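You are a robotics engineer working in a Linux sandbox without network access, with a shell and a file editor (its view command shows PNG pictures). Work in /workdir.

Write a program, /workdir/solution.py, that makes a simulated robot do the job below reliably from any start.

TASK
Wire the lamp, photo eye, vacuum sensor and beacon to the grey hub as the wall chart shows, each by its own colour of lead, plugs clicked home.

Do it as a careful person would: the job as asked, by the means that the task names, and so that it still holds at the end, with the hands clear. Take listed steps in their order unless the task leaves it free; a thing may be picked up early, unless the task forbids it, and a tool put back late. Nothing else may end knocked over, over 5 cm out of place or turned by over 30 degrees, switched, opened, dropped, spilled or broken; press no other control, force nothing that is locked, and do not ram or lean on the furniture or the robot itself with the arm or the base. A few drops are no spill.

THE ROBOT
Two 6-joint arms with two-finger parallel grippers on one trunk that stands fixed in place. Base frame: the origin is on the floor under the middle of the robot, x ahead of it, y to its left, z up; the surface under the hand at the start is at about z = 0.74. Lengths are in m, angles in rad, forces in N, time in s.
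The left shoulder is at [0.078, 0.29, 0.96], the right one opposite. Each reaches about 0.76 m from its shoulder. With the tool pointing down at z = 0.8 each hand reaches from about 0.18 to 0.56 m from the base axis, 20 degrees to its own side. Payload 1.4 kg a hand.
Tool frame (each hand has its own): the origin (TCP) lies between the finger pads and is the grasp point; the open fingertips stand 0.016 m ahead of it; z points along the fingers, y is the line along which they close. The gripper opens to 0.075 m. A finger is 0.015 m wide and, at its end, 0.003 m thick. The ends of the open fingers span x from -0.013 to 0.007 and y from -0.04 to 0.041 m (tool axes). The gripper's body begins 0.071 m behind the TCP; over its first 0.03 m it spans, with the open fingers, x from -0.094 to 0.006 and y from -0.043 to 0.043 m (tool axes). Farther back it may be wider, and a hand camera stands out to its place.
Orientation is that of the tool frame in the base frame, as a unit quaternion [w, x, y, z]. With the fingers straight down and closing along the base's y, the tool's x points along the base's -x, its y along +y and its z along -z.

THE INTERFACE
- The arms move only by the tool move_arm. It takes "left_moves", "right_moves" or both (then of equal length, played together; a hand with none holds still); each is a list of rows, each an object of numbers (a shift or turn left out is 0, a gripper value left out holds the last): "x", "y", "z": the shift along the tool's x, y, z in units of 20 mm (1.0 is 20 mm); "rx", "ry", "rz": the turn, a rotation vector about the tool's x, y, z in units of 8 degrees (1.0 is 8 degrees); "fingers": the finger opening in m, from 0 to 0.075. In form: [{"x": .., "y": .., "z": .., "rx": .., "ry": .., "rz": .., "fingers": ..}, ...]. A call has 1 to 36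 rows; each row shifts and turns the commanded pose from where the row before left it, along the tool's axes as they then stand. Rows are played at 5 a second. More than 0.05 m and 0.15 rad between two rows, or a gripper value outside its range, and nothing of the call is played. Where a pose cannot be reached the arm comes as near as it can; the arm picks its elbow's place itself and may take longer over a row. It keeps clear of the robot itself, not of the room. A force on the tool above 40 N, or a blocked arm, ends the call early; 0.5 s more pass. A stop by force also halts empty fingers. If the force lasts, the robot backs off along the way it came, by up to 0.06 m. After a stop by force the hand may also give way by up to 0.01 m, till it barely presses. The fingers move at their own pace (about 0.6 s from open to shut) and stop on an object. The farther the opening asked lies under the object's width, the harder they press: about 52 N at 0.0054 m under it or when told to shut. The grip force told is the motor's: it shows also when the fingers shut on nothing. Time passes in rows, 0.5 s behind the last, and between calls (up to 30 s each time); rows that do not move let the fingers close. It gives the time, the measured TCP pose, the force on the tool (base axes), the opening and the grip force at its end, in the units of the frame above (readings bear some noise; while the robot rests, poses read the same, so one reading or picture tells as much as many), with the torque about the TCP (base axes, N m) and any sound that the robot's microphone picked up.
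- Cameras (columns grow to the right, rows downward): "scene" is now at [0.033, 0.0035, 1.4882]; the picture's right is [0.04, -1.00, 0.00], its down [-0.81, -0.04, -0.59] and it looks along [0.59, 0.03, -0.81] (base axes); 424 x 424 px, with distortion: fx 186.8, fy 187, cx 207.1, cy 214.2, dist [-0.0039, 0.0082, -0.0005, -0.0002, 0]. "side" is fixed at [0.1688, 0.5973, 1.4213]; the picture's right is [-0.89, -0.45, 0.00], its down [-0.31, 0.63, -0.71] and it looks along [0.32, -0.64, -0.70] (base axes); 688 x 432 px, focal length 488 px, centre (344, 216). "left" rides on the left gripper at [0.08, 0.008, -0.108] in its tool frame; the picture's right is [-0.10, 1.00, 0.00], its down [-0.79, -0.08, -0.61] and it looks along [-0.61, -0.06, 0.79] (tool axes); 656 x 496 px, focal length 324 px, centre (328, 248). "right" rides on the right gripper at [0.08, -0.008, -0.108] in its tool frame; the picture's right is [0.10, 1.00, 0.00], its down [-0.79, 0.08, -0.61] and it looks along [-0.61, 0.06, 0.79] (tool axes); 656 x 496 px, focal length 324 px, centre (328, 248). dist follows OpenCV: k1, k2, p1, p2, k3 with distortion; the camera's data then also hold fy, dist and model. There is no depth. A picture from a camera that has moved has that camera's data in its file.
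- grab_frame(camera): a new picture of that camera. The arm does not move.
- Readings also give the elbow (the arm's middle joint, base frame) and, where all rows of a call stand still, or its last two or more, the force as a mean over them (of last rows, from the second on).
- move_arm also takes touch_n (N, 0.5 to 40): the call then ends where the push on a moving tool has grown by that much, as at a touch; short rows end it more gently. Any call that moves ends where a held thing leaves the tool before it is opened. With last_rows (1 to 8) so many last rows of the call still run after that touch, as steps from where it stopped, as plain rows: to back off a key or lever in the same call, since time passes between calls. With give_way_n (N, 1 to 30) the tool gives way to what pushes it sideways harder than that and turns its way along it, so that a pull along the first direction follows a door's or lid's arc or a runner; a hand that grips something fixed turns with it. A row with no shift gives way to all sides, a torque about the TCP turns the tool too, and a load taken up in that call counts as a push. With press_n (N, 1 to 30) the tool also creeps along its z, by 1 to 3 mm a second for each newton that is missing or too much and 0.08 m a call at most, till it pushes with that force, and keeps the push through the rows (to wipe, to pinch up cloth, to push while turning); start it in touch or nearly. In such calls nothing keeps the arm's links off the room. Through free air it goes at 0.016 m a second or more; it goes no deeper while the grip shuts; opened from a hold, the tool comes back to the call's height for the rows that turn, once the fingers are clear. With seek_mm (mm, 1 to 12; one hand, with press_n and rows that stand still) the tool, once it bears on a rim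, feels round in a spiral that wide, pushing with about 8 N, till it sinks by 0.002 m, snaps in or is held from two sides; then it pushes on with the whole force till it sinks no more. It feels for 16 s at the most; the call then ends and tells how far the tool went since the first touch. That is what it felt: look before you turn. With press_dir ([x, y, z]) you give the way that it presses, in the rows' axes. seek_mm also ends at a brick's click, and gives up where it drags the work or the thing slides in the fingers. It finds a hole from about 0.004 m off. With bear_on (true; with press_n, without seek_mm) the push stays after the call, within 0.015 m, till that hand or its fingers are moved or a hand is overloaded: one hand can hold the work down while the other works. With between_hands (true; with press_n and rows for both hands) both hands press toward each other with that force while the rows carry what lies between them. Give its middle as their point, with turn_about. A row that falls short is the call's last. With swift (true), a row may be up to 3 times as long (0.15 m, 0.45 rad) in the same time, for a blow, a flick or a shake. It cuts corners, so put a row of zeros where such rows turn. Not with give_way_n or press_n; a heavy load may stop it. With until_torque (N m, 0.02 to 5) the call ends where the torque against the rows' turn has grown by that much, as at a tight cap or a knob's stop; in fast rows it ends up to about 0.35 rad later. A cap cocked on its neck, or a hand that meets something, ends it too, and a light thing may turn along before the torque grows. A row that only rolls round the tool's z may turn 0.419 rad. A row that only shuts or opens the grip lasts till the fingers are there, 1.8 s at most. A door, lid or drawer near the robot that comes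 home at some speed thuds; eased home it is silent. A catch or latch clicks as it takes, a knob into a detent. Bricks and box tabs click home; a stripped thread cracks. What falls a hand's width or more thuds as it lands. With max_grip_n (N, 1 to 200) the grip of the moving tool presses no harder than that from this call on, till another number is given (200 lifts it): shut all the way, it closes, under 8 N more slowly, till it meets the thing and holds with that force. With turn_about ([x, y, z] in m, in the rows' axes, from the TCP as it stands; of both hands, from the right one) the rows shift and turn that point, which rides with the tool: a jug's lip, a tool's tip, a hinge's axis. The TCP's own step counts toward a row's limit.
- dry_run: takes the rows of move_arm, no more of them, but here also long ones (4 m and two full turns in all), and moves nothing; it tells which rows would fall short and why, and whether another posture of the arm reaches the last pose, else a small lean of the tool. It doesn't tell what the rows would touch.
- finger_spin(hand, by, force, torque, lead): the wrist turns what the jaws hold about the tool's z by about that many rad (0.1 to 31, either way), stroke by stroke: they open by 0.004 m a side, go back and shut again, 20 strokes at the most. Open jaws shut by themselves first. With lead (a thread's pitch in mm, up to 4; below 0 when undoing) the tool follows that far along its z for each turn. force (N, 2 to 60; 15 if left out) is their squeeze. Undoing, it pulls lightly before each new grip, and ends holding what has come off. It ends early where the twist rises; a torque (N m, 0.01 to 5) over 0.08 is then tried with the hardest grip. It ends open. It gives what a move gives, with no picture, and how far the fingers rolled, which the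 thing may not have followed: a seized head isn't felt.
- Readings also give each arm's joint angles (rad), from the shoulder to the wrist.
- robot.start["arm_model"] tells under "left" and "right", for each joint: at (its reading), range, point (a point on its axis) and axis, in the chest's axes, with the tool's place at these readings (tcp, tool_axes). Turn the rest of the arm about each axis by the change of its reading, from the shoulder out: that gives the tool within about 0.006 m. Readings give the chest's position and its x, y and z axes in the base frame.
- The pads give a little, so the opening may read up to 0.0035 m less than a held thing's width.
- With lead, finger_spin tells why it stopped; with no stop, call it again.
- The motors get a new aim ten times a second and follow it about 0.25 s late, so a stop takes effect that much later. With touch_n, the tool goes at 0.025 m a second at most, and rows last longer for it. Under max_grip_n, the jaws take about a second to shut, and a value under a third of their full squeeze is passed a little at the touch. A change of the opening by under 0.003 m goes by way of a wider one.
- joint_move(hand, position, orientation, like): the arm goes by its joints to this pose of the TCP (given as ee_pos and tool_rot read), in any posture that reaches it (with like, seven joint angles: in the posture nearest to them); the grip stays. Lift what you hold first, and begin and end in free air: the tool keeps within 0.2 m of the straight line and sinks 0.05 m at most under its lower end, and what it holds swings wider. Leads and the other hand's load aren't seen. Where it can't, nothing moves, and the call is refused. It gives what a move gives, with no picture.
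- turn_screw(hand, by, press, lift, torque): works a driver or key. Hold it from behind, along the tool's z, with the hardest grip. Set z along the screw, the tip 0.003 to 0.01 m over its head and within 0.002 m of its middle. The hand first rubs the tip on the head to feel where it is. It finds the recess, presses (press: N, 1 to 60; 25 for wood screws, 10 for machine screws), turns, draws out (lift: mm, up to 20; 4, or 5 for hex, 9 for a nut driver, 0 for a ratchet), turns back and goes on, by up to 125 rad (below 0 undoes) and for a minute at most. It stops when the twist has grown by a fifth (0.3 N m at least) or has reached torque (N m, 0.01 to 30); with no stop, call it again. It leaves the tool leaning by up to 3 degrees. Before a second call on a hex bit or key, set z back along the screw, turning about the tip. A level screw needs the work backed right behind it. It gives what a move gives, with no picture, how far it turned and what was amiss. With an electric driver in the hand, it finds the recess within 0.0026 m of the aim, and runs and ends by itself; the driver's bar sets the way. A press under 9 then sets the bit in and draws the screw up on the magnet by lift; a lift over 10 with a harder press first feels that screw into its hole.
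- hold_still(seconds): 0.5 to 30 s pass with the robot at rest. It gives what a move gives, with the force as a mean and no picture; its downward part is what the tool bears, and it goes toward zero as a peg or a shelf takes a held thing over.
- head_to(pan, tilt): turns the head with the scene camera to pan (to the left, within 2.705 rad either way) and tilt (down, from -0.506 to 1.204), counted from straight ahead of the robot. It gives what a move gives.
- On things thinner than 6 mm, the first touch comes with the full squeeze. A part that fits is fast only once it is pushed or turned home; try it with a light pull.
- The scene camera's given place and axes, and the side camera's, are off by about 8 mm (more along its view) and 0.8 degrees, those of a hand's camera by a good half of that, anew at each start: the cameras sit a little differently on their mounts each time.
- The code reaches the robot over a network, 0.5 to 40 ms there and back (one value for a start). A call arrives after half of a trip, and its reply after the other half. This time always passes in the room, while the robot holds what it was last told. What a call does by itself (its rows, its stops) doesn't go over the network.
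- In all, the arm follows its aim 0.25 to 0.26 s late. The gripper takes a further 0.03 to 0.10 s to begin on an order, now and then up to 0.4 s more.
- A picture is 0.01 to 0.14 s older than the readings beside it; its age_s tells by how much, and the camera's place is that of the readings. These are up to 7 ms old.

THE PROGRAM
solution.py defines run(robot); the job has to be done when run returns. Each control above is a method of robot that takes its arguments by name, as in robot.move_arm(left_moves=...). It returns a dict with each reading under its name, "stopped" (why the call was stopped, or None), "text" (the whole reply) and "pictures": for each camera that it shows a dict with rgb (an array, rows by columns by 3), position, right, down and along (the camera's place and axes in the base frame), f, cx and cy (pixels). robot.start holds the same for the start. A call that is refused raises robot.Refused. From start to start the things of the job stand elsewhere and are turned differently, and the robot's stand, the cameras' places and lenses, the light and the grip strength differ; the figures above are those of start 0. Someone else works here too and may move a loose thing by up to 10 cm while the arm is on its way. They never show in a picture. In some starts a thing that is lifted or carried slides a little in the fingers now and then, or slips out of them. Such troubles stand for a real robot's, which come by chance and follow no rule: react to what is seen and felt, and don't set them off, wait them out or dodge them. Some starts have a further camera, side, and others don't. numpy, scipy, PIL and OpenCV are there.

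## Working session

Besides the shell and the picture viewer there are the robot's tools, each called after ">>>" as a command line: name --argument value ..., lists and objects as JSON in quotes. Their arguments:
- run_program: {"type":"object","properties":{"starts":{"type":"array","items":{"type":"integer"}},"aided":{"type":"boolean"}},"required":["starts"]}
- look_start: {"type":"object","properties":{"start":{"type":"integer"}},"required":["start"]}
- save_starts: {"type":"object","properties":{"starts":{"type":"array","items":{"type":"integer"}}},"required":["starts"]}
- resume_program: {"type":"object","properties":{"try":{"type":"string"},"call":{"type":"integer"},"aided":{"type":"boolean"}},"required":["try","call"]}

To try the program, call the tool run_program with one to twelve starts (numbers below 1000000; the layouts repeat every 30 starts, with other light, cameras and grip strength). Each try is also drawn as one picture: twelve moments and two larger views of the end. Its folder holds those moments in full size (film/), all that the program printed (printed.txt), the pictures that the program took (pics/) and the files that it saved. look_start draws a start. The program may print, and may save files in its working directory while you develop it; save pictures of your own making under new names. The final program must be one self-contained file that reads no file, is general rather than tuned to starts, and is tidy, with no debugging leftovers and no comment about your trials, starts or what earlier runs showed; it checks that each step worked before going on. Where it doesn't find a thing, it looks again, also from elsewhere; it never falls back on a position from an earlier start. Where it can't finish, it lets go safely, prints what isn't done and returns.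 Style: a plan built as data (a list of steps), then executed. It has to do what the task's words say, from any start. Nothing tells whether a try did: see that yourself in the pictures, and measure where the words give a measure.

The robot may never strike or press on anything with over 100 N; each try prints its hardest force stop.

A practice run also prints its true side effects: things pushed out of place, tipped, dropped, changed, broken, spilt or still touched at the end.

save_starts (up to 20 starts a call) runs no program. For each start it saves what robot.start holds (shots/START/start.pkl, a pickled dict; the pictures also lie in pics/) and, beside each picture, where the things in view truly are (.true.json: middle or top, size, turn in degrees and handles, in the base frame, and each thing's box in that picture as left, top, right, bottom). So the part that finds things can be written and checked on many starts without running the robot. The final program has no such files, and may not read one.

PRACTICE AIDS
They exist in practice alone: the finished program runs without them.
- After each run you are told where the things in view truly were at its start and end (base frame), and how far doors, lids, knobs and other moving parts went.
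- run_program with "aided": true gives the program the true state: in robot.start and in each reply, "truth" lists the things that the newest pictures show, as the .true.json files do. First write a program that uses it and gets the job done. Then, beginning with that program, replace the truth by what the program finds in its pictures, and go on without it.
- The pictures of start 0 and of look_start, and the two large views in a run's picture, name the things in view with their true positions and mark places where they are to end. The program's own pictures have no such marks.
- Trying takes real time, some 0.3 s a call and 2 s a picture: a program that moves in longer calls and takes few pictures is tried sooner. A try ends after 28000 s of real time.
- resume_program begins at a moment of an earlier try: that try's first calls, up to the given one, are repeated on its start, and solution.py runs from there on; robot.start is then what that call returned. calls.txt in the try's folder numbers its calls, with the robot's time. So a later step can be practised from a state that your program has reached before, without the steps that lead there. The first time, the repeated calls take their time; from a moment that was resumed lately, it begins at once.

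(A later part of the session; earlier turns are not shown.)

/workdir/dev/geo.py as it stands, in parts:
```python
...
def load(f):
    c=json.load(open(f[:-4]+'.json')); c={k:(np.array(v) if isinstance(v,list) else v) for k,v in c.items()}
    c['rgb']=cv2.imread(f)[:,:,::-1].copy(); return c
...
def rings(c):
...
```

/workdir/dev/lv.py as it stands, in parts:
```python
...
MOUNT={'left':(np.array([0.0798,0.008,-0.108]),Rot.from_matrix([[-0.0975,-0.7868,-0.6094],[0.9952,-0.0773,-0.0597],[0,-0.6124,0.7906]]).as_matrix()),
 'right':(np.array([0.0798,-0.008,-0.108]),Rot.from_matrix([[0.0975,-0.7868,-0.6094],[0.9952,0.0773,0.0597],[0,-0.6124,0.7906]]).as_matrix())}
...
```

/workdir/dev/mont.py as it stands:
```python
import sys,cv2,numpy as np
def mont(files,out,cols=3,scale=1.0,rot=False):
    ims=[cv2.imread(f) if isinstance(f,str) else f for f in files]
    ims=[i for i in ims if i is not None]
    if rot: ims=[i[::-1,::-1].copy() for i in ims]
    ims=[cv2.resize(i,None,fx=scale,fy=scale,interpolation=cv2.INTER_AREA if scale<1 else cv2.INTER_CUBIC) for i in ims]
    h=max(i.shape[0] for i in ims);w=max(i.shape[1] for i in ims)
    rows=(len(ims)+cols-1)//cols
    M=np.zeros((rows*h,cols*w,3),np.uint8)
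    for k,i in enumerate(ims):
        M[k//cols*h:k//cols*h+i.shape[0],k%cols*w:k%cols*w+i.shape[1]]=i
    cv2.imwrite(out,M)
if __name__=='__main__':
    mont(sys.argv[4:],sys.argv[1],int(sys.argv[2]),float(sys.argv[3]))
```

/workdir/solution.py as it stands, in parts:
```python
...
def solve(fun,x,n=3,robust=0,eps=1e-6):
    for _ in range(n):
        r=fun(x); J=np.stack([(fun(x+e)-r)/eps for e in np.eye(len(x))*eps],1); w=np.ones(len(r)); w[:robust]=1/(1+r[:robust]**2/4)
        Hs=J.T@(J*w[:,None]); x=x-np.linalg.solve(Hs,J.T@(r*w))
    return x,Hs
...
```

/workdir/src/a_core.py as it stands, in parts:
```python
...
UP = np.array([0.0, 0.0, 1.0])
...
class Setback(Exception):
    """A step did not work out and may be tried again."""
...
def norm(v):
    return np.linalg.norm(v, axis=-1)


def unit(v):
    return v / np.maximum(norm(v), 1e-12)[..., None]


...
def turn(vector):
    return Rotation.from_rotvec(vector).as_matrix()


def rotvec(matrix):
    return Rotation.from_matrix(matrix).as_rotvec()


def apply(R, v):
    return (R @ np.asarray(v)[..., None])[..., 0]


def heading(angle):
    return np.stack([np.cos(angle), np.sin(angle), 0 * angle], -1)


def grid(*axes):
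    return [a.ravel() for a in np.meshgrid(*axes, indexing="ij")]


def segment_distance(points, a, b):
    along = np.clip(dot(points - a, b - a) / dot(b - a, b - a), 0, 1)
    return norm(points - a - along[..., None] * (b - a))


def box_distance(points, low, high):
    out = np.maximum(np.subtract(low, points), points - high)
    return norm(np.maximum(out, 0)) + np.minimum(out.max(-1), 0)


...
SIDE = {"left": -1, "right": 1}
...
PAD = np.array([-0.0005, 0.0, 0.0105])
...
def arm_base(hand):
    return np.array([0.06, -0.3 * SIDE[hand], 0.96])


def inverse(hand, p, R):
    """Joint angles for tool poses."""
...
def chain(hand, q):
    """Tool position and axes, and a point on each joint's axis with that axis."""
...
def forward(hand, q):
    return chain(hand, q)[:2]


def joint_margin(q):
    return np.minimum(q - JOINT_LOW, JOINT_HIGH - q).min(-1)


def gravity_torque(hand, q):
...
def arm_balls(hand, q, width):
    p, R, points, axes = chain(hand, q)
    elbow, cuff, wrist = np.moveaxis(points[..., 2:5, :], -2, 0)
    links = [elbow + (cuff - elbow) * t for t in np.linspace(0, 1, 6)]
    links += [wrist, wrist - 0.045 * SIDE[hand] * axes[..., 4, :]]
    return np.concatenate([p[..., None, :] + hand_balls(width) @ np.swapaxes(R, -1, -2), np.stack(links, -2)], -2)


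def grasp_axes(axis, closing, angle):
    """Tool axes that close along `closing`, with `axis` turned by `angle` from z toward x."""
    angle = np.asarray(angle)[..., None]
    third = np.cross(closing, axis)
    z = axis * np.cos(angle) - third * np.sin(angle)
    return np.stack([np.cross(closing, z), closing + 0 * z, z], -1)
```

```bash
cd /workdir; cat > dev/tru.py <<'E'
import numpy as np, json
def truth_plugs(T):
    out=[]; leads={t['name'].split()[0]:np.array(t['corners']) for t in T if 'lead' in t['name']}
    for t in T:
        if 'plug' in t['name']:
            n=t['name'].split()[0]; c=np.array(t['centre'])
            if n not in leads: continue
            cs=leads[n]; q=cs[np.argmin(np.linalg.norm(cs-c,axis=1))]; u=(c-q)/np.linalg.norm(c-q); out.append((n,c-0.003*u,u))
    return out
def layout(i): return truth_plugs(json.load(open(f'/workdir/shots/{i}/pics/000_side.true.json'))['things'])
E
cat > dev/s3.py <<'E'
import sys; sys.path[:0]=['/workdir/src','/workdir/dev']
from a_core import *
from tru import *
def best(h,c,u,As,s):
    u=unit(u*[1,1,0])
    for roll in (0,10,20,30,40):
        a,r=[np.radians(x) for x in grid(As,[-roll,roll])]
        y=np.cross(UP,u)*-np.sign(a)[:,None]; y=y*np.cos(r)[:,None]+np.cross(u,y)*np.sin(r)[:,None]
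        R=grasp_axes(u,y,a); assert (R[:,2,2]<0).all()
        p=c+s*u-R@PAD
        if (np.minimum(joint_margin(inverse(h,p,R)),joint_margin(inverse(h,p+.05*UP,R)))>0.1).any(): return roll//10
    return 9
for i in range(30):
    L=layout(i); print(i,end=': ')
    for n,c,u in sorted(L,key=lambda l:(l[0],l[1][0])):
        print('%s%.2f'%(n[0],c[0]),''.join(str(best(h,c,u,[-80,-90,-105,-120,100,110,125],.018)) for h in SIDE)+'/'+''.join(str(best(h,c,u,[-50,-60,-70,55,70,90,135,-125],0)) for h in SIDE),end='  ')
    print()
E
python dev/s3.py
```

```text
0: b0.48 00/00  b0.52 01/01  g0.49 00/00  g0.53 00/00  r0.40 00/00  r0.44 00/00  y0.39 00/00  y0.43 00/00  
1: b0.39 00/00  b0.43 00/00  g0.39 00/00  g0.43 00/00  r0.29 00/00  r0.33 00/00  y0.29 00/00  y0.34 00/00  
2: b0.58 14/11  b0.63 29/22  g0.54 04/01  g0.58 04/02  r0.44 00/00  r0.48 00/00  y0.43 00/00  y0.47 00/00  
3: b0.42 00/00  b0.45 00/00  g0.47 00/00  g0.51 00/00  r0.32 00/00  r0.36 00/00  y0.33 00/00  y0.37 00/00  
4: b0.52 12/10  b0.56 23/20  g0.40 00/00  g0.44 00/00  r0.37 00/00  r0.41 00/00  y0.38 00/00  y0.42 00/00  
5: b0.39 00/00  b0.43 00/00  g0.44 00/00  g0.48 00/00  r0.35 00/00  r0.38 00/00  y0.34 00/00  y0.38 00/00  
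6: b0.45 01/00  b0.49 02/00  g0.46 02/02  g0.50 04/04  r0.34 00/00  r0.38 00/00  y0.33 00/00  y0.37 00/00  
7: b0.48 01/00  b0.52 11/10  g0.41 00/00  g0.45 01/00  r0.33 00/00  r0.37 00/00  y0.33 00/00  y0.37 00/00  
8: b0.50 00/00  b0.54 10/10  g0.49 10/00  g0.53 20/00  r0.39 00/00  r0.43 00/00  y0.39 00/00  y0.43 00/00  
9: b0.51 00/00  b0.55 10/00  g0.50 00/00  g0.54 10/00  r0.38 00/00  r0.42 00/00  y0.39 00/00  y0.43 10/00  
10: b0.62 29/22  b0.66 39/34  g0.60 09/09  g0.64 19/19  r0.48 01/00  r0.52 02/01  y0.48 00/00  y0.52 01/00  
11: b0.40 01/00  b0.44 02/00  g0.40 00/00  g0.44 00/00  r0.29 00/00  r0.33 00/00  y0.27 00/00  y0.31 00/00  
12: b0.43 00/00  b0.47 00/00  g0.47 00/00  g0.51 02/02  r0.33 00/00  r0.37 00/00  y0.34 00/00  y0.38 00/00  
13: b0.49 00/00  b0.53 00/00  g0.48 00/00  g0.53 11/01  r0.38 00/00  r0.42 00/00  y0.40 00/00  y0.44 00/00  
14: b0.54 02/00  b0.58 13/01  g0.53 02/02  g0.57 14/03  r0.43 00/00  r0.47 00/00  y0.45 00/00  y0.49 00/00  
15: b0.48 10/10  b0.51 21/20  g0.38 00/00  g0.42 00/00  r0.38 00/00  r0.43 00/00  y0.39 00/00  y0.42 00/00  
16: b0.50 00/00  b0.54 00/00  g0.50 00/00  g0.54 00/00  r0.39 00/00  r0.43 00/00  y0.39 00/00  y0.43 00/00  
17: b0.41 00/00  b0.45 00/00  g0.29 00/00  g0.33 00/00  r0.30 00/00  r0.34 00/00  y0.30 00/00  y0.34 00/00  
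18: b0.51 00/00  b0.55 11/10  g0.48 00/00  g0.51 00/00  r0.37 00/00  r0.42 00/00  y0.39 00/00  y0.43 00/00  
19: b0.56 11/01  b0.60 22/12  g0.51 31/01  g0.55 32/02  r0.43 00/00  r0.48 00/00  y0.44 00/00  y0.48 10/10  
20: b0.51 01/01  b0.54 02/02  g0.42 00/00  g0.46 00/00  r0.39 00/00  r0.43 00/00  y0.39 00/00  y0.44 00/00  
21: b0.41 00/00  b0.45 00/00  g0.42 00/00  g0.46 00/00  r0.33 00/00  r0.37 00/00  y0.34 00/00  y0.38 00/00  
22: b0.53 01/00  b0.57 12/01  g0.53 02/02  g0.57 12/02  r0.44 00/00  r0.48 00/00  y0.45 00/00  y0.49 00/00  
23: b0.48 00/00  b0.52 01/00  g0.51 01/01  g0.55 12/02  r0.38 00/00  r0.43 00/00  y0.40 00/00  y0.44 00/00  
24: b0.55 03/01  b0.59 04/02  g0.57 04/03  g0.61 19/19  r0.44 00/00  r0.48 00/00  y0.44 00/00  y0.48 01/00  
25: b0.51 02/00  b0.55 19/10  g0.56 09/03  g0.60 19/13  r0.44 00/00  r0.49 00/00  y0.42 00/00  y0.45 00/00  
26: b0.43 00/00  b0.47 10/10  g0.48 10/00  g0.51 10/10  r0.33 00/00  r0.38 00/00  y0.33 00/00  y0.37 00/00  
27: b0.52 01/01  b0.56 02/02  g0.52 02/01  g0.56 03/03  r0.38 00/00  r0.42 00/00  y0.40 00/00  y0.43 00/00  
28: b0.58 02/02  b0.62 13/03  g0.55 02/01  g0.60 13/13  r0.49 10/00  r0.53 20/00  y0.49 10/10  y0.54 20/20  
29: b0.33 00/00  b0.37 00/00  g0.38 00/00  g0.42 00/00  r0.28 00/00  r0.32 00/00  y0.28 00/00  y0.31 00/00  
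```

```bash
cd /workdir; cat > dev/s4.py <<'E'
import sys,glob,json,re; sys.path[:0]=['/workdir/src','/workdir/dev']
from a_core import *
import lv
np.set_printoptions(precision=3,suppress=True,linewidth=200)
def pose(f):
    d=json.load(open(f)); R=Rotation.from_matrix(np.array([d['right'],d['down'],d['along']]).T).as_matrix()@lv.MOUNT['left'][1].T; return np.array(d['position'])-R@lv.MOUNT['left'][0],R
print(open(sorted(glob.glob('runs/006_start0/pics/*left.json'))[0]).read()[:600])
p0,R0=pose(sorted(glob.glob('runs/006_start0/pics/*left.json'))[1]); p0=p0-[0,0,.054]
F=[eval(m) for m in re.findall(r'\] (\[.*?\]) w',open('runs/007_start0/log.txt').read())]
fs=sorted(glob.glob('runs/007_start0/pics/*left.json'))[-len(F):]
dz=np.cumsum([-.006]*8+[.008]*14); X=[];Y=[]
for f,Fi,d in zip(fs,F,dz):
    p,R=pose(f); q=inverse('left',p,R); _,_,P,A=chain('left',q); tip=p+R@[0,0,.0115]-0.022*UP
    X.append(q-inverse('left',p0+d*UP,R0)); Y.append(np.cross(A,tip-P)@Fi)
X=np.array(X);Y=np.array(Y)
for j in range(6): k=np.polyfit(X[:,j],Y[:,j],1); print(j,k,np.std(Y[:,j]-np.polyval(k,X[:,j])),np.ptp(Y[:,j]))
E
python dev/s4.py
```

```text
{"position": [0.3403, 0.073, 0.9678], "right": [-0.7865, 0.6169, -0.0311], "down": [0.6117, 0.7708, -0.1782], "along": [-0.0858, -0.1591, -0.9835], "f": 324.3, "cx": 328.0, "cy": 248.0, "age_s": 0.066}
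0 [65.228 -0.845] 0.6054870930922249 3.722529037678788
1 [55.399  1.929] 0.6192226453369225 10.220727934510453
2 [112.692  -1.207] 0.24485138562959605 2.6058654398313
3 [15.254 -0.955] 0.5305244851492501 4.993050264800149
4 [23.53   0.203] 0.6500745547202719 4.098361430806225
5 [ 5.375 -0.011] 0.09776346006048495 0.49135034534229727
```

```bash
cd /workdir; cat > src/b_vision.py <<'E'


# ---------------------------------------------------------------- pictures

# Hue, its tolerance and the least saturation of each lead, on OpenCV's scales.
HUES = {"red": (2, 8, 115), "yellow": (24, 6, 145), "green": (66, 14, 75), "blue": (110, 8, 105)}
FINGER_OUTLINE = np.array([[7.9, 20.8, -49.6], [6.2, 7.1, -12.3], [5.6, 2.55, 16.25], [4.7, 0.1, 15.75],
                           [-5.5, 0.1, 15.9], [-17.8, 0.05, 1.8], [-43.7, 1.7, -27.4]]) / 1000
FINGER_ROOT = np.array([[6, 1, -12], [8, 24, -70], [8, 3, -70], [-80, 2, -50], [-80, 20, -70]]) / 1000
PLUG_PROFILE = np.array([[-0.035, 0.002], [-0.0231, 0.002], [-0.023, 0.0028], [-BODY_HALF - 1e-4, 0.0044],
                         [-BODY_HALF, BODY_RADIUS], [BODY_HALF, BODY_RADIUS]]).T
# Outline samples: place along the plug, share of the way round to its limb, and rim (front 1, rear -1, none 0).
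PLUG_SAMPLES = np.array(
    [(s, side, 0) for side in (1, -1) for s in np.r_[np.linspace(-0.009, 0.009, 7), np.linspace(-0.021, -0.014, 4)]]
    + [(rim * BODY_HALF, share, rim) for rim in (1, -1) for share in np.linspace(-0.85, 0.85, 11)]).T
CIRCLE = heading(np.arange(36) * np.pi / 18)


@dataclass
class Plug:
    colour: str
    centre: np.ndarray
    axis: np.ndarray

    def moved(self, p, R):
        return Plug(self.colour, p + R @ self.centre, R @ self.axis)

    def seen_from(self, p, R):
        return self.moved(-R.T @ p, R.T)


def nominal_mount(hand):
    side = SIDE[hand]
    axes = [[0.0975 * side, -0.7868, -0.6094], [0.9952, 0.0773 * side, 0.0597 * side], [0, -0.6124, 0.7906]]
    return np.array([0.0798, -0.008 * side, -0.108]), turn(rotvec(axes))


def picture_axes(picture):
    return turn(rotvec(np.transpose([picture["right"], picture["down"], picture["along"]])))


class View:
    """A picture with its camera's place and axes."""

    def __init__(self, picture, place, axes):
        self.rgb = np.ascontiguousarray(picture["rgb"], np.uint8)
        self.focal, self.middle = picture["f"], np.array([picture["cx"], picture["cy"]]) - 0.5
        self.place, self.axes = place, axes
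        self.free = np.ones(self.rgb.shape[:2], np.uint8)
        self.tool = None
        r, g, b = np.moveaxis(self.rgb.astype(np.float32), 2, 0)
        self.shade = {"dark": -(r + g + b) / 3, "white": np.minimum(r, np.minimum(g, 1.2 * b)), "red": r - 1.25 * g,
                      "yellow": np.minimum(r, g) - 1.35 * b, "green": g - np.maximum(r, b), "blue": b - 1.1 * g}
        hsv = cv2.cvtColor(cv2.GaussianBlur(self.rgb, (0, 0), 0.8), cv2.COLOR_RGB2HSV)
        hue, saturation, value = np.moveaxis(hsv.astype(np.int16), 2, 0)
        self.mask = {colour: ((abs((hue - middle + 90) % 180 - 90) < reach) & (saturation > least) & (value > 25))
                     .astype(np.uint8) for colour, (middle, reach, least) in HUES.items()}

    def project(self, points):
        local = (points - self.place) @ self.axes
        return local[..., :2] / np.maximum(local[..., 2:], 1e-3) * self.focal + self.middle

    def ray(self, pixels):
        flat = (pixels - self.middle) / self.focal
        return unit(np.concatenate([flat, np.ones_like(flat[..., :1])], -1) @ self.axes.T)

    def on_level(self, pixels, z):
        ray = self.ray(pixels)
        return self.place + ray * (z - self.place[2]) / np.minimum(ray[..., 2:], -1e-3)

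    def scale(self, points):
        """Pixels to the metre at these points."""
        return self.focal / np.maximum((points - self.place) @ self.axes[:, 2], 1e-3)

    def shows(self, points):
        return sample(self.free, self.project(points), 0) > 0

    def hide(self, corners):
        hull = cv2.convexHull(np.round(self.project(corners)).astype(np.int32))
        cv2.fillConvexPoly(self.free, hull, 0)
        cv2.polylines(self.free, [hull], True, 0, 3)

    def hide_hand(self, p, R, width):
        self.tool = (p, R)
        tip = np.vstack([FINGER_OUTLINE[1:6], FINGER_ROOT[:1]])
        root = np.vstack([FINGER_OUTLINE[[0, 1, 5, 6]], FINGER_ROOT])
        for part, side in itertools.product((tip, root), (1, -1)):
            self.hide(p + (part + [0, width / 2, 0]) * [1, side, 1] @ R.T)
        self.hide(p + np.transpose(grid([0.008, -0.09], [-0.052, 0.052], [-0.056, -0.1])) @ R.T)

    def normals(self, points, tangents):
        pixels = self.project(points)
        step = unit(self.project(points + 1e-4 * tangents) - pixels)
        return pixels, step[..., ::-1] * [-1, 1]


def sample(image, pixels, order=1):
    flat = pixels.reshape(-1, 2)
    return ndimage.map_coordinates(image, [flat[:, 1], flat[:, 0]], np.float32, order).reshape(pixels.shape[:-1])


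def find_edges(image, pixels, normals, reach):
    """The steepest fall of the image along each normal, and its strength."""
    steps = np.arange(-reach - 1, reach + 1.01, 0.5)
    values = sample(image, pixels[:, None] + normals[:, None] * steps[:, None])
    fall = -ndimage.gaussian_filter1d(values, 1.6, axis=1, order=1, mode="nearest")
    best = fall[:, 1:-1].argmax(1) + 1
    before, peak, after = (fall[np.arange(len(best)), best + k] for k in (-1, 0, 1))
    shift = steps[best] + 0.5 * np.clip(0.5 * (before - after) / (before - 2 * peak + after - 1e-6), -1, 1)
    return pixels + normals * shift[:, None], peak * ((peak >= before) & (peak >= after))


def refine(misfit, x, rounds):
    """Robust least squares; the last len(x) misfits are the prior."""
    for _ in range(rounds):
        r = misfit(x)
        J = np.stack([(misfit(x + step) - r) / 1e-6 for step in 1e-6 * np.eye(len(x))], 1)
        weights = np.r_[1 / (1 + r[:-len(x)] ** 2 / 4), np.ones(len(x))]
        x = x - np.linalg.solve(J.T @ (J * weights[:, None]), J.T @ (r * weights))
    return x


def finger_edges(width):
    points, tangents = [], []
    for side in (1, -1):
        corners = (FINGER_OUTLINE + [0, width / 2, 0]) * [1, side, 1]
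        for a, b, count in zip(corners, corners[1:], (10, 8, 2, 5, 4, 8)):
            points += list(np.linspace(a, b, count + 2)[1:-1])
            tangents += [side * unit(b - a)] * count
    return np.array(points), np.array(tangents)


def fit_mount(hand, shots):
    """Where the camera sits on the hand, from pictures of the fingers, and the share of outline that fits."""
    place, axes = nominal_mount(hand)
    views = [(View(picture, place, axes), *finger_edges(width)) for picture, width in shots]
    x, spread = np.zeros(6), np.repeat([0.0045, 0.005], 3)

    def mount(x):
        for view, _, _ in views:
            view.place, view.axes = place + x[:3], turn(x[3:]) @ axes

    def misfit(x):
        mount(x)
        return np.concatenate([dot(view.project(points) - edges, normals) * 10 / reach
                               for view, points, edges, normals in found] + [x / spread])

    for reach in (40, 25, 15, 8, 4, 3):
        mount(x)
        found = []
        for view, points, tangents in views:
            pixels, normals = view.normals(points, tangents)
            edges, strength = find_edges(view.shade["dark"], pixels, normals, reach)
            found.append((view, points, edges, normals * (strength > 2)[:, None]))
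        x = refine(misfit, x, 4)
    rest = misfit(x)[:-6]
    return (place + x[:3], turn(x[3:]) @ axes), np.mean((abs(rest) < 2) & (rest != 0))


def ring_spots(view):
    """Pixels where a bright disc has a dark hole in its middle."""
    spots = []
    for level in range(60, 230, 12):
        bright = (view.shade["white"] > level).astype(np.uint8)
        contours, tree = cv2.findContours(bright, cv2.RETR_CCOMP, cv2.CHAIN_APPROX_NONE)
        for index, hole in enumerate(contours):
            parent = tree[0, index, 3]
            if parent < 0 or len(hole) < 8 or not 20 < len(contours[parent]) < 250:
                continue
            middle, size, _ = cv2.fitEllipse(contours[parent])
            area = cv2.contourArea(contours[parent])
            if (abs(area - np.pi * size[0] * size[1] / 4) < 0.04 * area
                    and norm(hole[:, 0].mean(0) - middle) < 0.08 * max(size)
                    and 0.06 * area < cv2.contourArea(hole) < 0.4 * area
                    and all(norm(spot - middle) > 4 for spot in spots)):
                spots.append(np.array(middle))
    return np.reshape(spots, (-1, 2))


def find_ring(view, guess, span):
    """The middle of a socket's white ring within `span` of the guess, or None."""
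    if view.shows(guess + RING_RADIUS * CIRCLE).mean() < 0.5 or unit(view.place - guess)[2] < 0.35:
        return None
    white = view.shade["white"]
    steps = np.arange(-span, span + 1e-4, 0.001)
    tries = guess + np.transpose(grid(steps, steps, [0]))
    inner, outer = (sample(white, view.project(tries[:, None] + (RING_RADIUS + d) * CIRCLE)) for d in (-0.001, 0.001))
    start = centre = tries[np.tanh(5 * (inner - outer) / (inner + outer + 10)).mean(1).argmax()]

    def misfit(x):
        return np.r_[4 * dot(view.project(x + RING_RADIUS * CIRCLE) - edges, normals)[good], (x - start) / 0.006]

    for reach in (3, 2):
        pixels, normals = view.normals(centre + RING_RADIUS * CIRCLE, np.cross(UP, CIRCLE))
        edges, strength = find_edges(white, pixels, normals, reach)
        good = (strength > max(2, 0.3 * np.median(strength))) & (sample(view.free, edges, 0) > 0)
        centre = refine(misfit, centre, 3)
    if (abs(misfit(centre)[:-3]) < 2).sum() < 0.55 * len(CIRCLE) or norm(centre - start) > 0.07 * norm(view.place - start):
        return None
    return view.on_level(view.project(centre), guess[2])


def plug_outline(view, centre, axis):
    """Pixels on the outline of the coloured part of plugs, with their outward normals."""
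    along, share, rim = PLUG_SAMPLES
    centre, axis = centre[..., None, :], axis[..., None, :]
    ahead = dot(view.place - centre, axis)
    toward = view.place - centre - axis * ahead[..., None]
    limb = np.arccos(BODY_RADIUS / np.maximum(norm(toward), BODY_RADIUS))
    angle = np.where((rim < 0) & (ahead < -BODY_HALF), np.pi + share * (np.pi - limb), share * limb)[..., None]
    radial = np.cos(angle) * unit(toward) + np.sin(angle) * np.cross(axis, unit(toward))
    points = centre + along[:, None] * axis + np.interp(along, *PLUG_PROFILE)[:, None] * radial
    pixels, normals = view.normals(points, np.where(rim[:, None] == 0, axis, np.cross(axis, radial)))
    outward = view.project(points + 1e-4 * np.where(rim[:, None] == 0, radial, rim[:, None] * axis)) - pixels
    return pixels, normals * np.sign(dot(normals, outward))[..., None]


def plug_covers(view, centre, axis, pixels):
    depths = norm(centre - view.place) + np.linspace(-0.035, 0.035, 71)
    points = view.place - centre + view.ray(pixels)[:, None] * depths[:, None]
    along = points @ axis
    return (dot(points, points) - along ** 2 < np.interp(along, *PLUG_PROFILE, left=0, right=0) ** 2).any(1)


def plug_scores(view, colour, centres, axes, slack):
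    """How much of each outline has the lead's colour just inside it and not just outside."""
    pixels, normals = plug_outline(view, centres, axes)
    step = normals * slack * view.scale(centres)[..., None, None]
    inside, outside = sample(view.mask[colour], pixels - step), sample(view.mask[colour], pixels + step)
    return np.where(sample(view.free, pixels - step, 0) > 0, inside - outside, 0.4).mean(-1)


def fit_plug(view, start, prior, frame, place_spread, axis_spread):
    """Fit the outline, from `start`, with the spreads of `prior` given along the frame's axes.

    Gives the plug and the share of its visible outline that fits.
    """
    spread = np.r_[place_spread, axis_spread]

    def pose(x):
        return prior.centre + frame @ x[:3], unit(prior.axis + frame @ x[3:])

    def misfit(x):
        return np.r_[dot(plug_outline(view, *pose(x))[0] - edges, normals)[good] * 4 / reach, x / spread]

    x = np.r_[(start.centre - prior.centre) @ frame, (start.axis - prior.axis) @ frame]
    for reach in (5, 3, 2):
        pixels, normals = plug_outline(view, *pose(x))
        edges, strength = find_edges(view.shade[prior.colour], pixels, normals, reach)
        visible = ~plug_covers(view, *pose(x), pixels + 1.5 * normals) & (sample(view.free, pixels - normals, 0) > 0)
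        good = visible & (strength > 1.0)
        x = refine(misfit, x, 2)
    return Plug(prior.colour, *pose(x)), (abs(misfit(x)[:-6]) < 2).sum() / max(visible.sum(), 16)


def find_lying(view, colour, level):
    """Plugs of one colour that lie flat on a surface at this height."""
    thickness = cv2.distanceTransform(view.mask[colour] & view.free, cv2.DIST_L2, 5)
    rows, columns = np.nonzero(thickness > 2.5)
    seeds = view.on_level(np.c_[columns, rows], level + BODY_RADIUS)
    ratio = thickness[rows, columns] / (BODY_RADIUS * view.scale(seeds))
    seeds = seeds[(ratio > 0.7) & (ratio < 2.2) & (unit(view.place - seeds)[:, 2] > 0.4)]
    seeds = seeds[np.unique(np.round(seeds[:, :2] / 0.002), axis=0, return_index=True)[1]]
    if not len(seeds):
        return []
    scores = np.array([plug_scores(view, colour, seeds, axis, 0.002) for axis in CIRCLE])
    best, plugs = scores.max(0), []
    while best.max() > 0.45:
        index = best.argmax()
        guess = Plug(colour, seeds[index], CIRCLE[scores[:, index].argmax()])
        plug, share = fit_plug(view, guess, guess, np.eye(3), [0.005, 0.005, 0.002], [0.3, 0.3, 0.03])
        if share > 0.6:
            plugs.append(plug)
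        best[norm(seeds - seeds[index]) < 0.011] = 0
    return plugs
E
cat > dev/build.sh <<'E'
#!/bin/bash
cd /workdir; cat src/[a-y]_*.py > dev/sol.py
if [ "$1" = final ]; then cp dev/sol.py solution.py; elif [ -n "$1" ]; then cat dev/sol.py "$@" > solution.py; fi
E
chmod +x dev/build.sh; dev/build.sh
cat > dev/t1.py <<'E'
import sys,pickle,time; sys.path[:0]=['/workdir/dev']
from sol import *
from tru import *
from mont import mont
np.set_printoptions(precision=3,suppress=True,linewidth=200)
ims=[];tot=np.zeros(4,int);t0=time.time()
for i in range(30):
    S=pickle.load(open(f'shots/{i}/start.pkl','rb')); L=layout(i)
    for h in SIDE:
        pic=S['pictures'][h]; A=picture_axes(pic); m=nominal_mount(h); R=A@m[1].T; p=pic['position']-R@m[0]
        v=View(pic,np.array(pic['position']),A)
        P=[x for c in COLOURS for x in find_lying(v,c,TABLE)]; im=v.rgb.copy(); bad=0
        for x in P:
            ok=any(n==x.colour and norm(c-x.centre)<.07 and u@x.axis>.9 for n,c,u in L); tot[int(not ok)]+=1; bad|=not ok
            for a in plug_outline(v,x.centre,x.axis)[0]: cv2.circle(im,tuple(np.round(a).astype(int)),1,(255,0,255) if not ok else (255,255,255),-1)
        r=ring_spots(v); tot[2]+=len(r)
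        for a in r: cv2.circle(im,tuple(np.round(a).astype(int)),12,(0,255,255),1)
        if bad or i%10==0: ims.append(im[:,:,::-1])
print(tot,len(ims),time.time()-t0); mont(ims[:9],'/tmp/m.png',3,.8)
E
python dev/t1.py
```

```text
[369 108 352   0] 46 31.970740795135498
```

View /tmp/m.png

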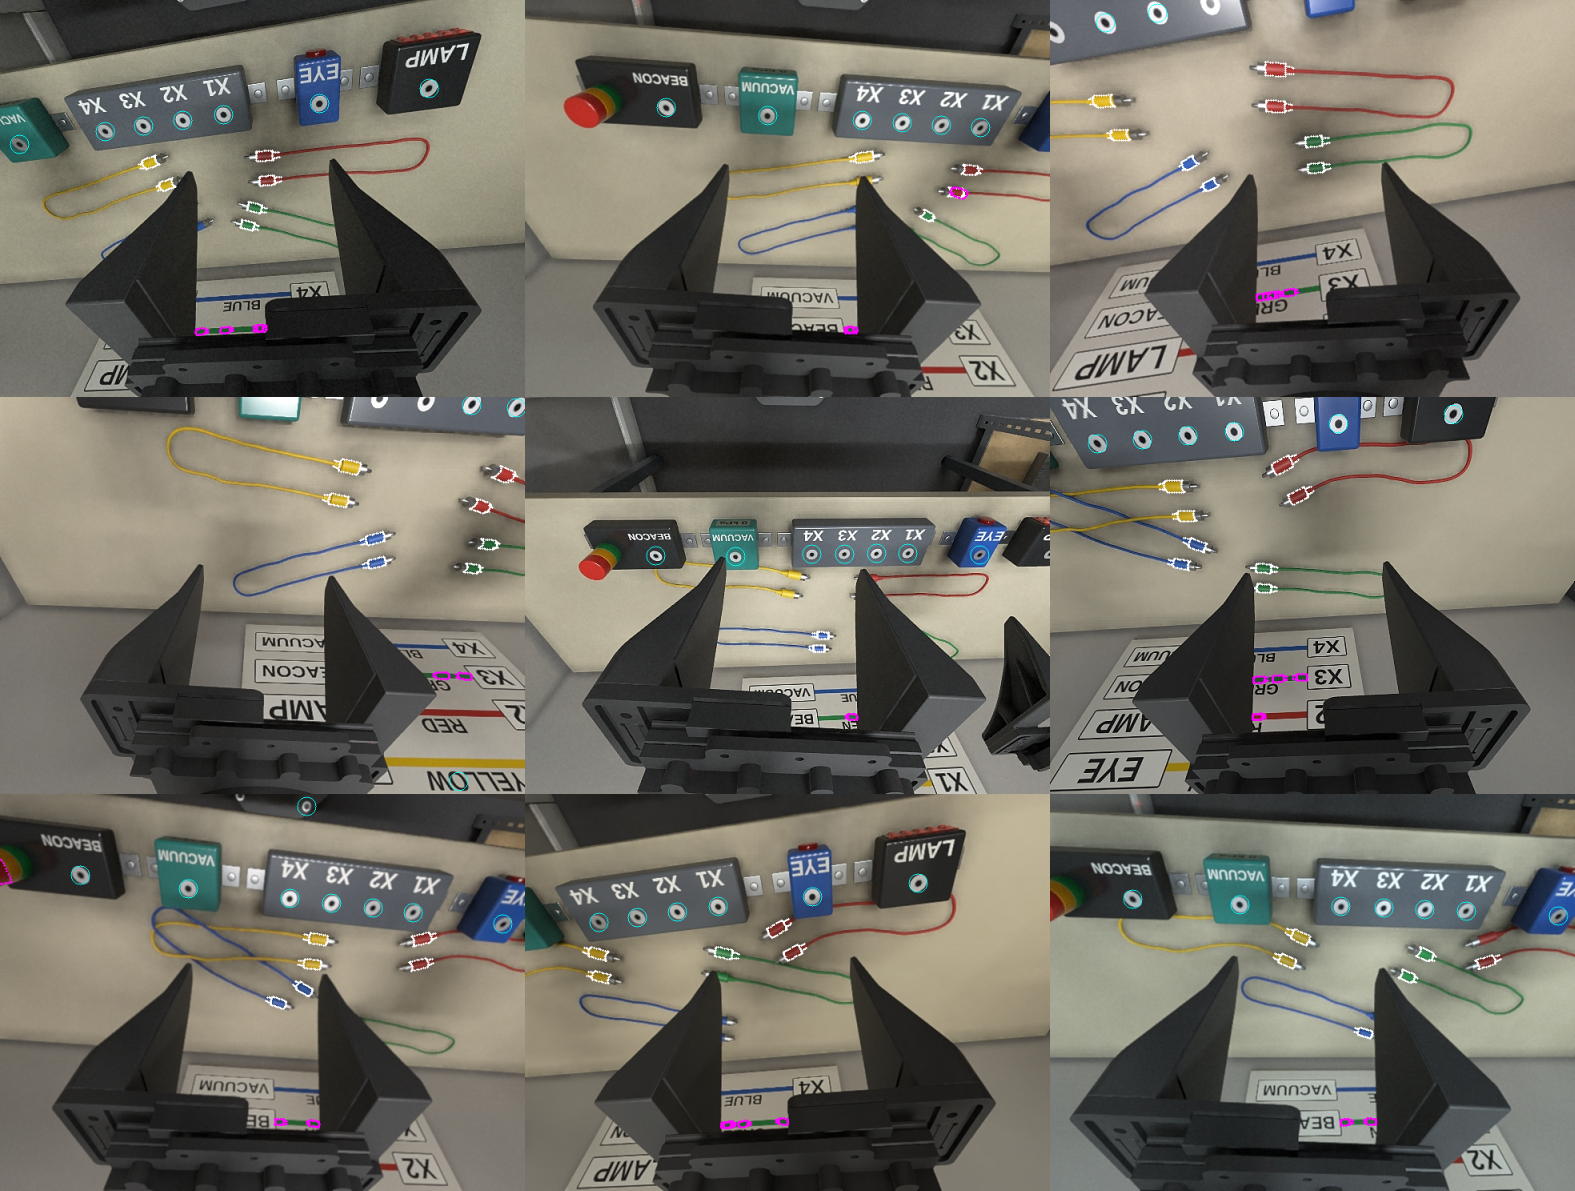

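```bash
cd /workdir; python - <<'E'
s=open('src/b_vision.py').read()
a=s.index("def find_lying")
s=s[:a]+'''def find_lying(view, colour, level, allowed):
    """Plugs of one colour that lie flat on a surface at this height, at places that are allowed."""
    thickness = cv2.distanceTransform(view.mask[colour] & view.free, cv2.DIST_L2, 5)
    rows, columns = np.nonzero(thickness > 2.5)
    seeds = view.on_level(np.c_[columns, rows], level + BODY_RADIUS)
    ratio = thickness[rows, columns] / (BODY_RADIUS * view.scale(seeds))
    seeds = seeds[(ratio > 0.7) & (ratio < 2.2) & (unit(view.place - seeds)[:, 2] > 0.4)]
    seeds = seeds[np.unique(np.round(seeds[:, :2] / 0.002), axis=0, return_index=True)[1]]
    seeds = seeds[allowed(seeds)]
    if not len(seeds):
        return []
    scores = np.array([plug_scores(view, colour, seeds, axis, 0.0016) for axis in CIRCLE])
    best, plugs = scores.max(0), []
    while best.max() > 0.45:
        index = best.argmax()
        guesses = [Plug(colour, seeds[index], way * CIRCLE[scores[:, index].argmax()]) for way in (1, -1)]
        fits = [fit_plug(view, guess, guess, np.eye(3), [0.005, 0.005, 0.002], [0.3, 0.3, 0.03]) for guess in guesses]
        merits = [share + plug_scores(view, colour, plug.centre, plug.axis, 0.0016) for plug, share in fits]
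        plug = fits[np.argmax(merits)][0]
        if max(merits) > 1.2 and all(norm(plug.centre - other.centre) > 0.011 for other in plugs):
            plugs.append(plug)
        best[norm(seeds - seeds[index]) < 0.011] = 0
    return plugs
'''
open('src/b_vision.py','w').write(s)
E
cat > src/c_world.py <<'E'


# ---------------------------------------------------------------- the bench

# The bolted row, from the hub's middle: each socket's offset along y and its height over the table.
ROW = {"lamp": (0.3, 0.04), "eye": (0.185, 0.04), "X1": (0.075, 0.0325), "X2": (0.025, 0.0325),
       "X3": (-0.025, 0.0325), "X4": (-0.075, 0.0325), "vacuum": (-0.19, 0.0365), "beacon": (-0.307, 0.0305)}
# How far the housing under a socket reaches to the right and to the left.
HOUSINGS = {"lamp": (0.04, 0.04), "eye": (0.023, 0.023), "X2": (0.126, 0.076), "vacuum": (0.034, 0.034),
            "beacon": (0.086, 0.036)}
TOWER = np.array([-0.012, -0.055, 0.0])
WALL_BEHIND, EDGE_BEFORE = 0.305, 0.07
PLATFORM = ([-0.3, -0.41, 0.845], [0.172, 0.41, 0.895])
HEAD_POLE = ([-0.1, -0.07, 0.8], [0.08, 0.07, 1.7])
TRAVEL_FLOOR = 0.8


class Calibration:
    """Estimates the sockets' places together with each arm's errors from sightings of the rings.

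    An arm has six joint offsets, six sags under load, a shift of its tool and a turn of its camera.
    """

    ARM_MEAN = np.r_[[0] * 9, [0.01] * 3, [0] * 6]
    ARM_SPREAD = np.r_[[0.035] * 6, 1e-5, 0.002, 0.003, 0.01, 0.015, 0.03, [0.0015] * 3, [0.003] * 3]
    JOINT_PLAY, PIXEL_NOISE = 0.0025, 0.4
    PART = {"left": slice(0, 18), "right": slice(18, 36)}

    def __init__(self):
        row = np.array([[0.33, 0.04 + y, TABLE + z] for y, z in ROW.values()])
        swing = np.cross(UP, row - row.mean(0)).ravel()
        self.spread = np.diag(np.r_[self.ARM_SPREAD, self.ARM_SPREAD, [0.002, 0.002, 0.0015] * len(ROW)] ** 2)
        self.spread[36:, 36:] += np.tile(np.diag([0.12, 0.1, 0.001]) ** 2, (len(ROW), len(ROW)))
        self.spread[36:, 36:] += 0.02 ** 2 * np.outer(swing, swing)
        self.prior = np.r_[self.ARM_MEAN, self.ARM_MEAN, row.ravel()]
        self.prior_weight = np.linalg.inv(self.spread)
        self.state = self.prior.copy()
        self.mounts = {hand: nominal_mount(hand) for hand in SIDE}
        self.sightings = []

    @property
    def sockets(self):
        return dict(zip(ROW, self.state[36:].reshape(-1, 3)))

    def joint_error(self, hand, q):
        errors = self.state[self.PART[hand]]
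        return errors[:6] + errors[6:12] * gravity_torque(hand, q)

    def tool_shift(self, hand):
        return self.state[self.PART[hand]][12:15]

    def poses(self, hand, q, state):
        """The true poses of the tool and its camera at these joint readings."""
        errors = state[..., self.PART[hand]]
        p, R = forward(hand, q + errors[..., :6] + errors[..., 6:12] * gravity_torque(hand, q))
        p, carrier = p + apply(R, errors[..., 12:15]), R @ turn(errors[..., 15:])
        return (p, R), (p + carrier @ self.mounts[hand][0], carrier @ self.mounts[hand][1])

    def predict(self, hand, q, focal):
        """Where the rings show from the picture's middle, how that varies with the state, and its noise."""
        states = self.state + 1e-6 * np.eye(len(self.state) + 1, len(self.state), -1)
        place, axes = self.poses(hand, q, states)[1]
        local = (states[:, 36:].reshape(len(states), -1, 3) - place[:, None]) @ axes
        pixels = (focal * local[..., :2] / np.maximum(local[..., 2:], 0.02)).reshape(len(states), -1)
        J = (pixels[1:] - pixels[0]).T / 1e-6
        play = self.JOINT_PLAY * J[:, self.PART[hand]][:, :6]
        return pixels[0], J, play @ play.T + self.PIXEL_NOISE ** 2 * np.eye(len(J))

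    def match(self, hand, q, view):
        """Tell which ring in the picture is which socket; empty unless one reading is clearly the best."""
        spots = ring_spots(view) - view.middle
        expected, J, noise = self.predict(hand, q, view.focal)
        spread = J @ self.spread @ J.T + noise
        spread += np.diag(2 + 5e-4 * np.diag(spread))

        def surprise(pairs):
            rows = pixel_rows(pairs)
            miss = spots[list(pairs.values())].ravel() - expected[rows]
            return miss @ np.linalg.solve(spread[np.ix_(rows, rows)], miss)

        near = np.flatnonzero(norm(expected.reshape(-1, 2)) < 2 * view.focal)
        options = [pair for pair in itertools.product(near, range(len(spots))) if surprise(dict([pair])) < 16]
        readings = []
        for seed in options:
            pairs = dict([seed])
            while more := [{**pairs, k: j} for k, j in options if k not in pairs and j not in pairs.values()]:
                grown = min(more, key=surprise)
                if surprise(grown) > surprise(pairs) + 14:
                    break
                pairs = grown
            readings.append((12 * len(pairs) - surprise(pairs), pairs))
        merit, best = max(readings, key=lambda reading: reading[0], default=(0, {}))
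        rival = max((other for other, pairs in readings if not pairs.items() & best.items()), default=0)
        return {k: spots[j] for k, j in best.items()} if len(best) >= 3 and merit > rival + 7 else {}

    def add(self, hand, q, focal, rings):
        self.sightings.append((hand, q, focal, pixel_rows(rings), np.ravel(list(rings.values()))))
        for _ in range(4 if len(self.sightings) < 25 else 1):
            weight, pull = self.prior_weight.copy(), self.prior_weight @ (self.prior - self.state)
            for *shot, rows, seen in self.sightings:
                expected, J, noise = self.predict(*shot)
                miss, trust = seen - expected[rows], np.linalg.inv(noise[np.ix_(rows, rows)])
                trust /= np.sqrt(1 + miss @ trust @ miss / (3 * len(rows)))
                weight += J[rows].T @ trust @ J[rows]
                pull += J[rows].T @ trust @ miss
            self.spread = np.linalg.inv(weight)
            self.state = self.state + self.spread @ pull


def pixel_rows(rings):
    return [2 * ring + k for ring in rings for k in (0, 1)]


@dataclass
class Bench:
    """What is known of the bench: the row, the plugs that stand in it and those last seen lying."""
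    calibration: Calibration = field(default_factory=Calibration)
    plugged: dict = field(default_factory=dict)
    lying: list = field(default_factory=list)

    @property
    def sockets(self):
        return self.calibration.sockets

    @property
    def hub(self):
        return (self.sockets["X2"] + self.sockets["X3"]) / 2

    def housings(self):
        return [(self.sockets[name] - [0.047, right, 0.1], self.sockets[name] + [0.023, left, 0])
                for name, (right, left) in HOUSINGS.items()]

    def support(self, points):
        """The height of the surface under these points."""
        height = np.full(points.shape[:-1], TABLE)
        for low, high in self.housings():
            height = np.where(box_distance(points[..., :2], low[:2], high[:2]) < 0, high[2], height)
        return height

    def on_table(self, points):
        offset = (points - self.hub)[..., :2]
        return box_distance(offset, [-EDGE_BEFORE - 0.01, -0.58], [WALL_BEHIND + 0.01, 0.47]) < 0

    def tower_distance(self, points):
        foot = self.sockets["beacon"] + TOWER
        return segment_distance(points, foot, foot + 0.065 * UP) - 0.018

    def distance(self, points, travelling=False):
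        """How far points are from all that is fixed, the table aside. Travel also keeps over the leads."""
        gaps = [box_distance(points, *PLATFORM), box_distance(points, *HEAD_POLE)]
        if not self.calibration.sightings:
            gaps += [points[..., 2] - 0.85, 0.51 - points[..., 0], 0.46 - points[..., 1]]
            return np.minimum.reduce(gaps)
        gaps += [self.hub[0] + WALL_BEHIND - points[..., 0], self.hub[1] + 0.52 - points[..., 1],
                 self.tower_distance(points)]
        gaps += [points[..., 2] - TRAVEL_FLOOR] if travelling else [box_distance(points, *box) for box in self.housings()]
        height, radius = (0.05, 0.03) if travelling else (0.04, BODY_RADIUS)
        gaps += [segment_distance(points, self.sockets[name], self.sockets[name] + height * UP) - radius
                 for name in self.plugged]
        return np.minimum.reduce(gaps)
E
cat > src/d_arm.py <<'E'


# ---------------------------------------------------------------- the arms

STIFFNESS = np.array([75.0, 75.0, 75.0, 20.0, 20.0, 8.0])
ROW_SHIFT, ROW_TURN, MOST_ROWS = 0.02, np.radians(8), 36
CLEAR_SIGHT = unit(np.array([-0.33, 0.0, 0.944]))


class Arm:
    """One arm. Poses and joint angles are true ones unless they are called readings or aims."""

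    def __init__(self, robot, hand, bench):
        self.robot, self.hand, self.bench = robot, hand, bench
        self.calibration = bench.calibration
        self.reply = robot.start
        self.aim = self.reading()
        self.other = None
        self.held = None

    def reading(self):
        w, x, y, z = self.reply[f"{self.hand}_tool_rot"]
        return np.array(self.reply[f"{self.hand}_ee_pos"]), Rotation.from_quat([x, y, z, w]).as_matrix()

    @property
    def width(self):
        return self.reply[f"{self.hand}_width"]

    @property
    def force(self):
        return np.array(self.reply.get(f"{self.hand}_mean force", self.reply[f"{self.hand}_force"]))

    @property
    def pose(self):
        return self.calibration.poses(self.hand, inverse(self.hand, *self.reading()), self.calibration.state)[0]

    @property
    def joints(self):
        return self.joints_for(*self.pose)

    def joints_for(self, p, R):
        return inverse(self.hand, p - R @ self.calibration.tool_shift(self.hand), R)

    def aim_for(self, q):
        return forward(self.hand, q - self.calibration.joint_error(self.hand, q))

    def margin(self, q):
        offsets = self.calibration.state[Calibration.PART[self.hand]][:6]
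        return np.minimum(joint_margin(q), joint_margin(q - offsets))

    def effort(self, q):
        """A cost for going to postures: the way there, and nearness to the joints' limits."""
        margin = self.margin(q)
        return np.where(margin > 0.07, 0.15 * norm(q - self.joints) + 3 * np.maximum(0.25 - margin, 0), np.inf)

    def room(self, q, width, travelling=False):
        """The gap between each ball of the arm and what stands round it."""
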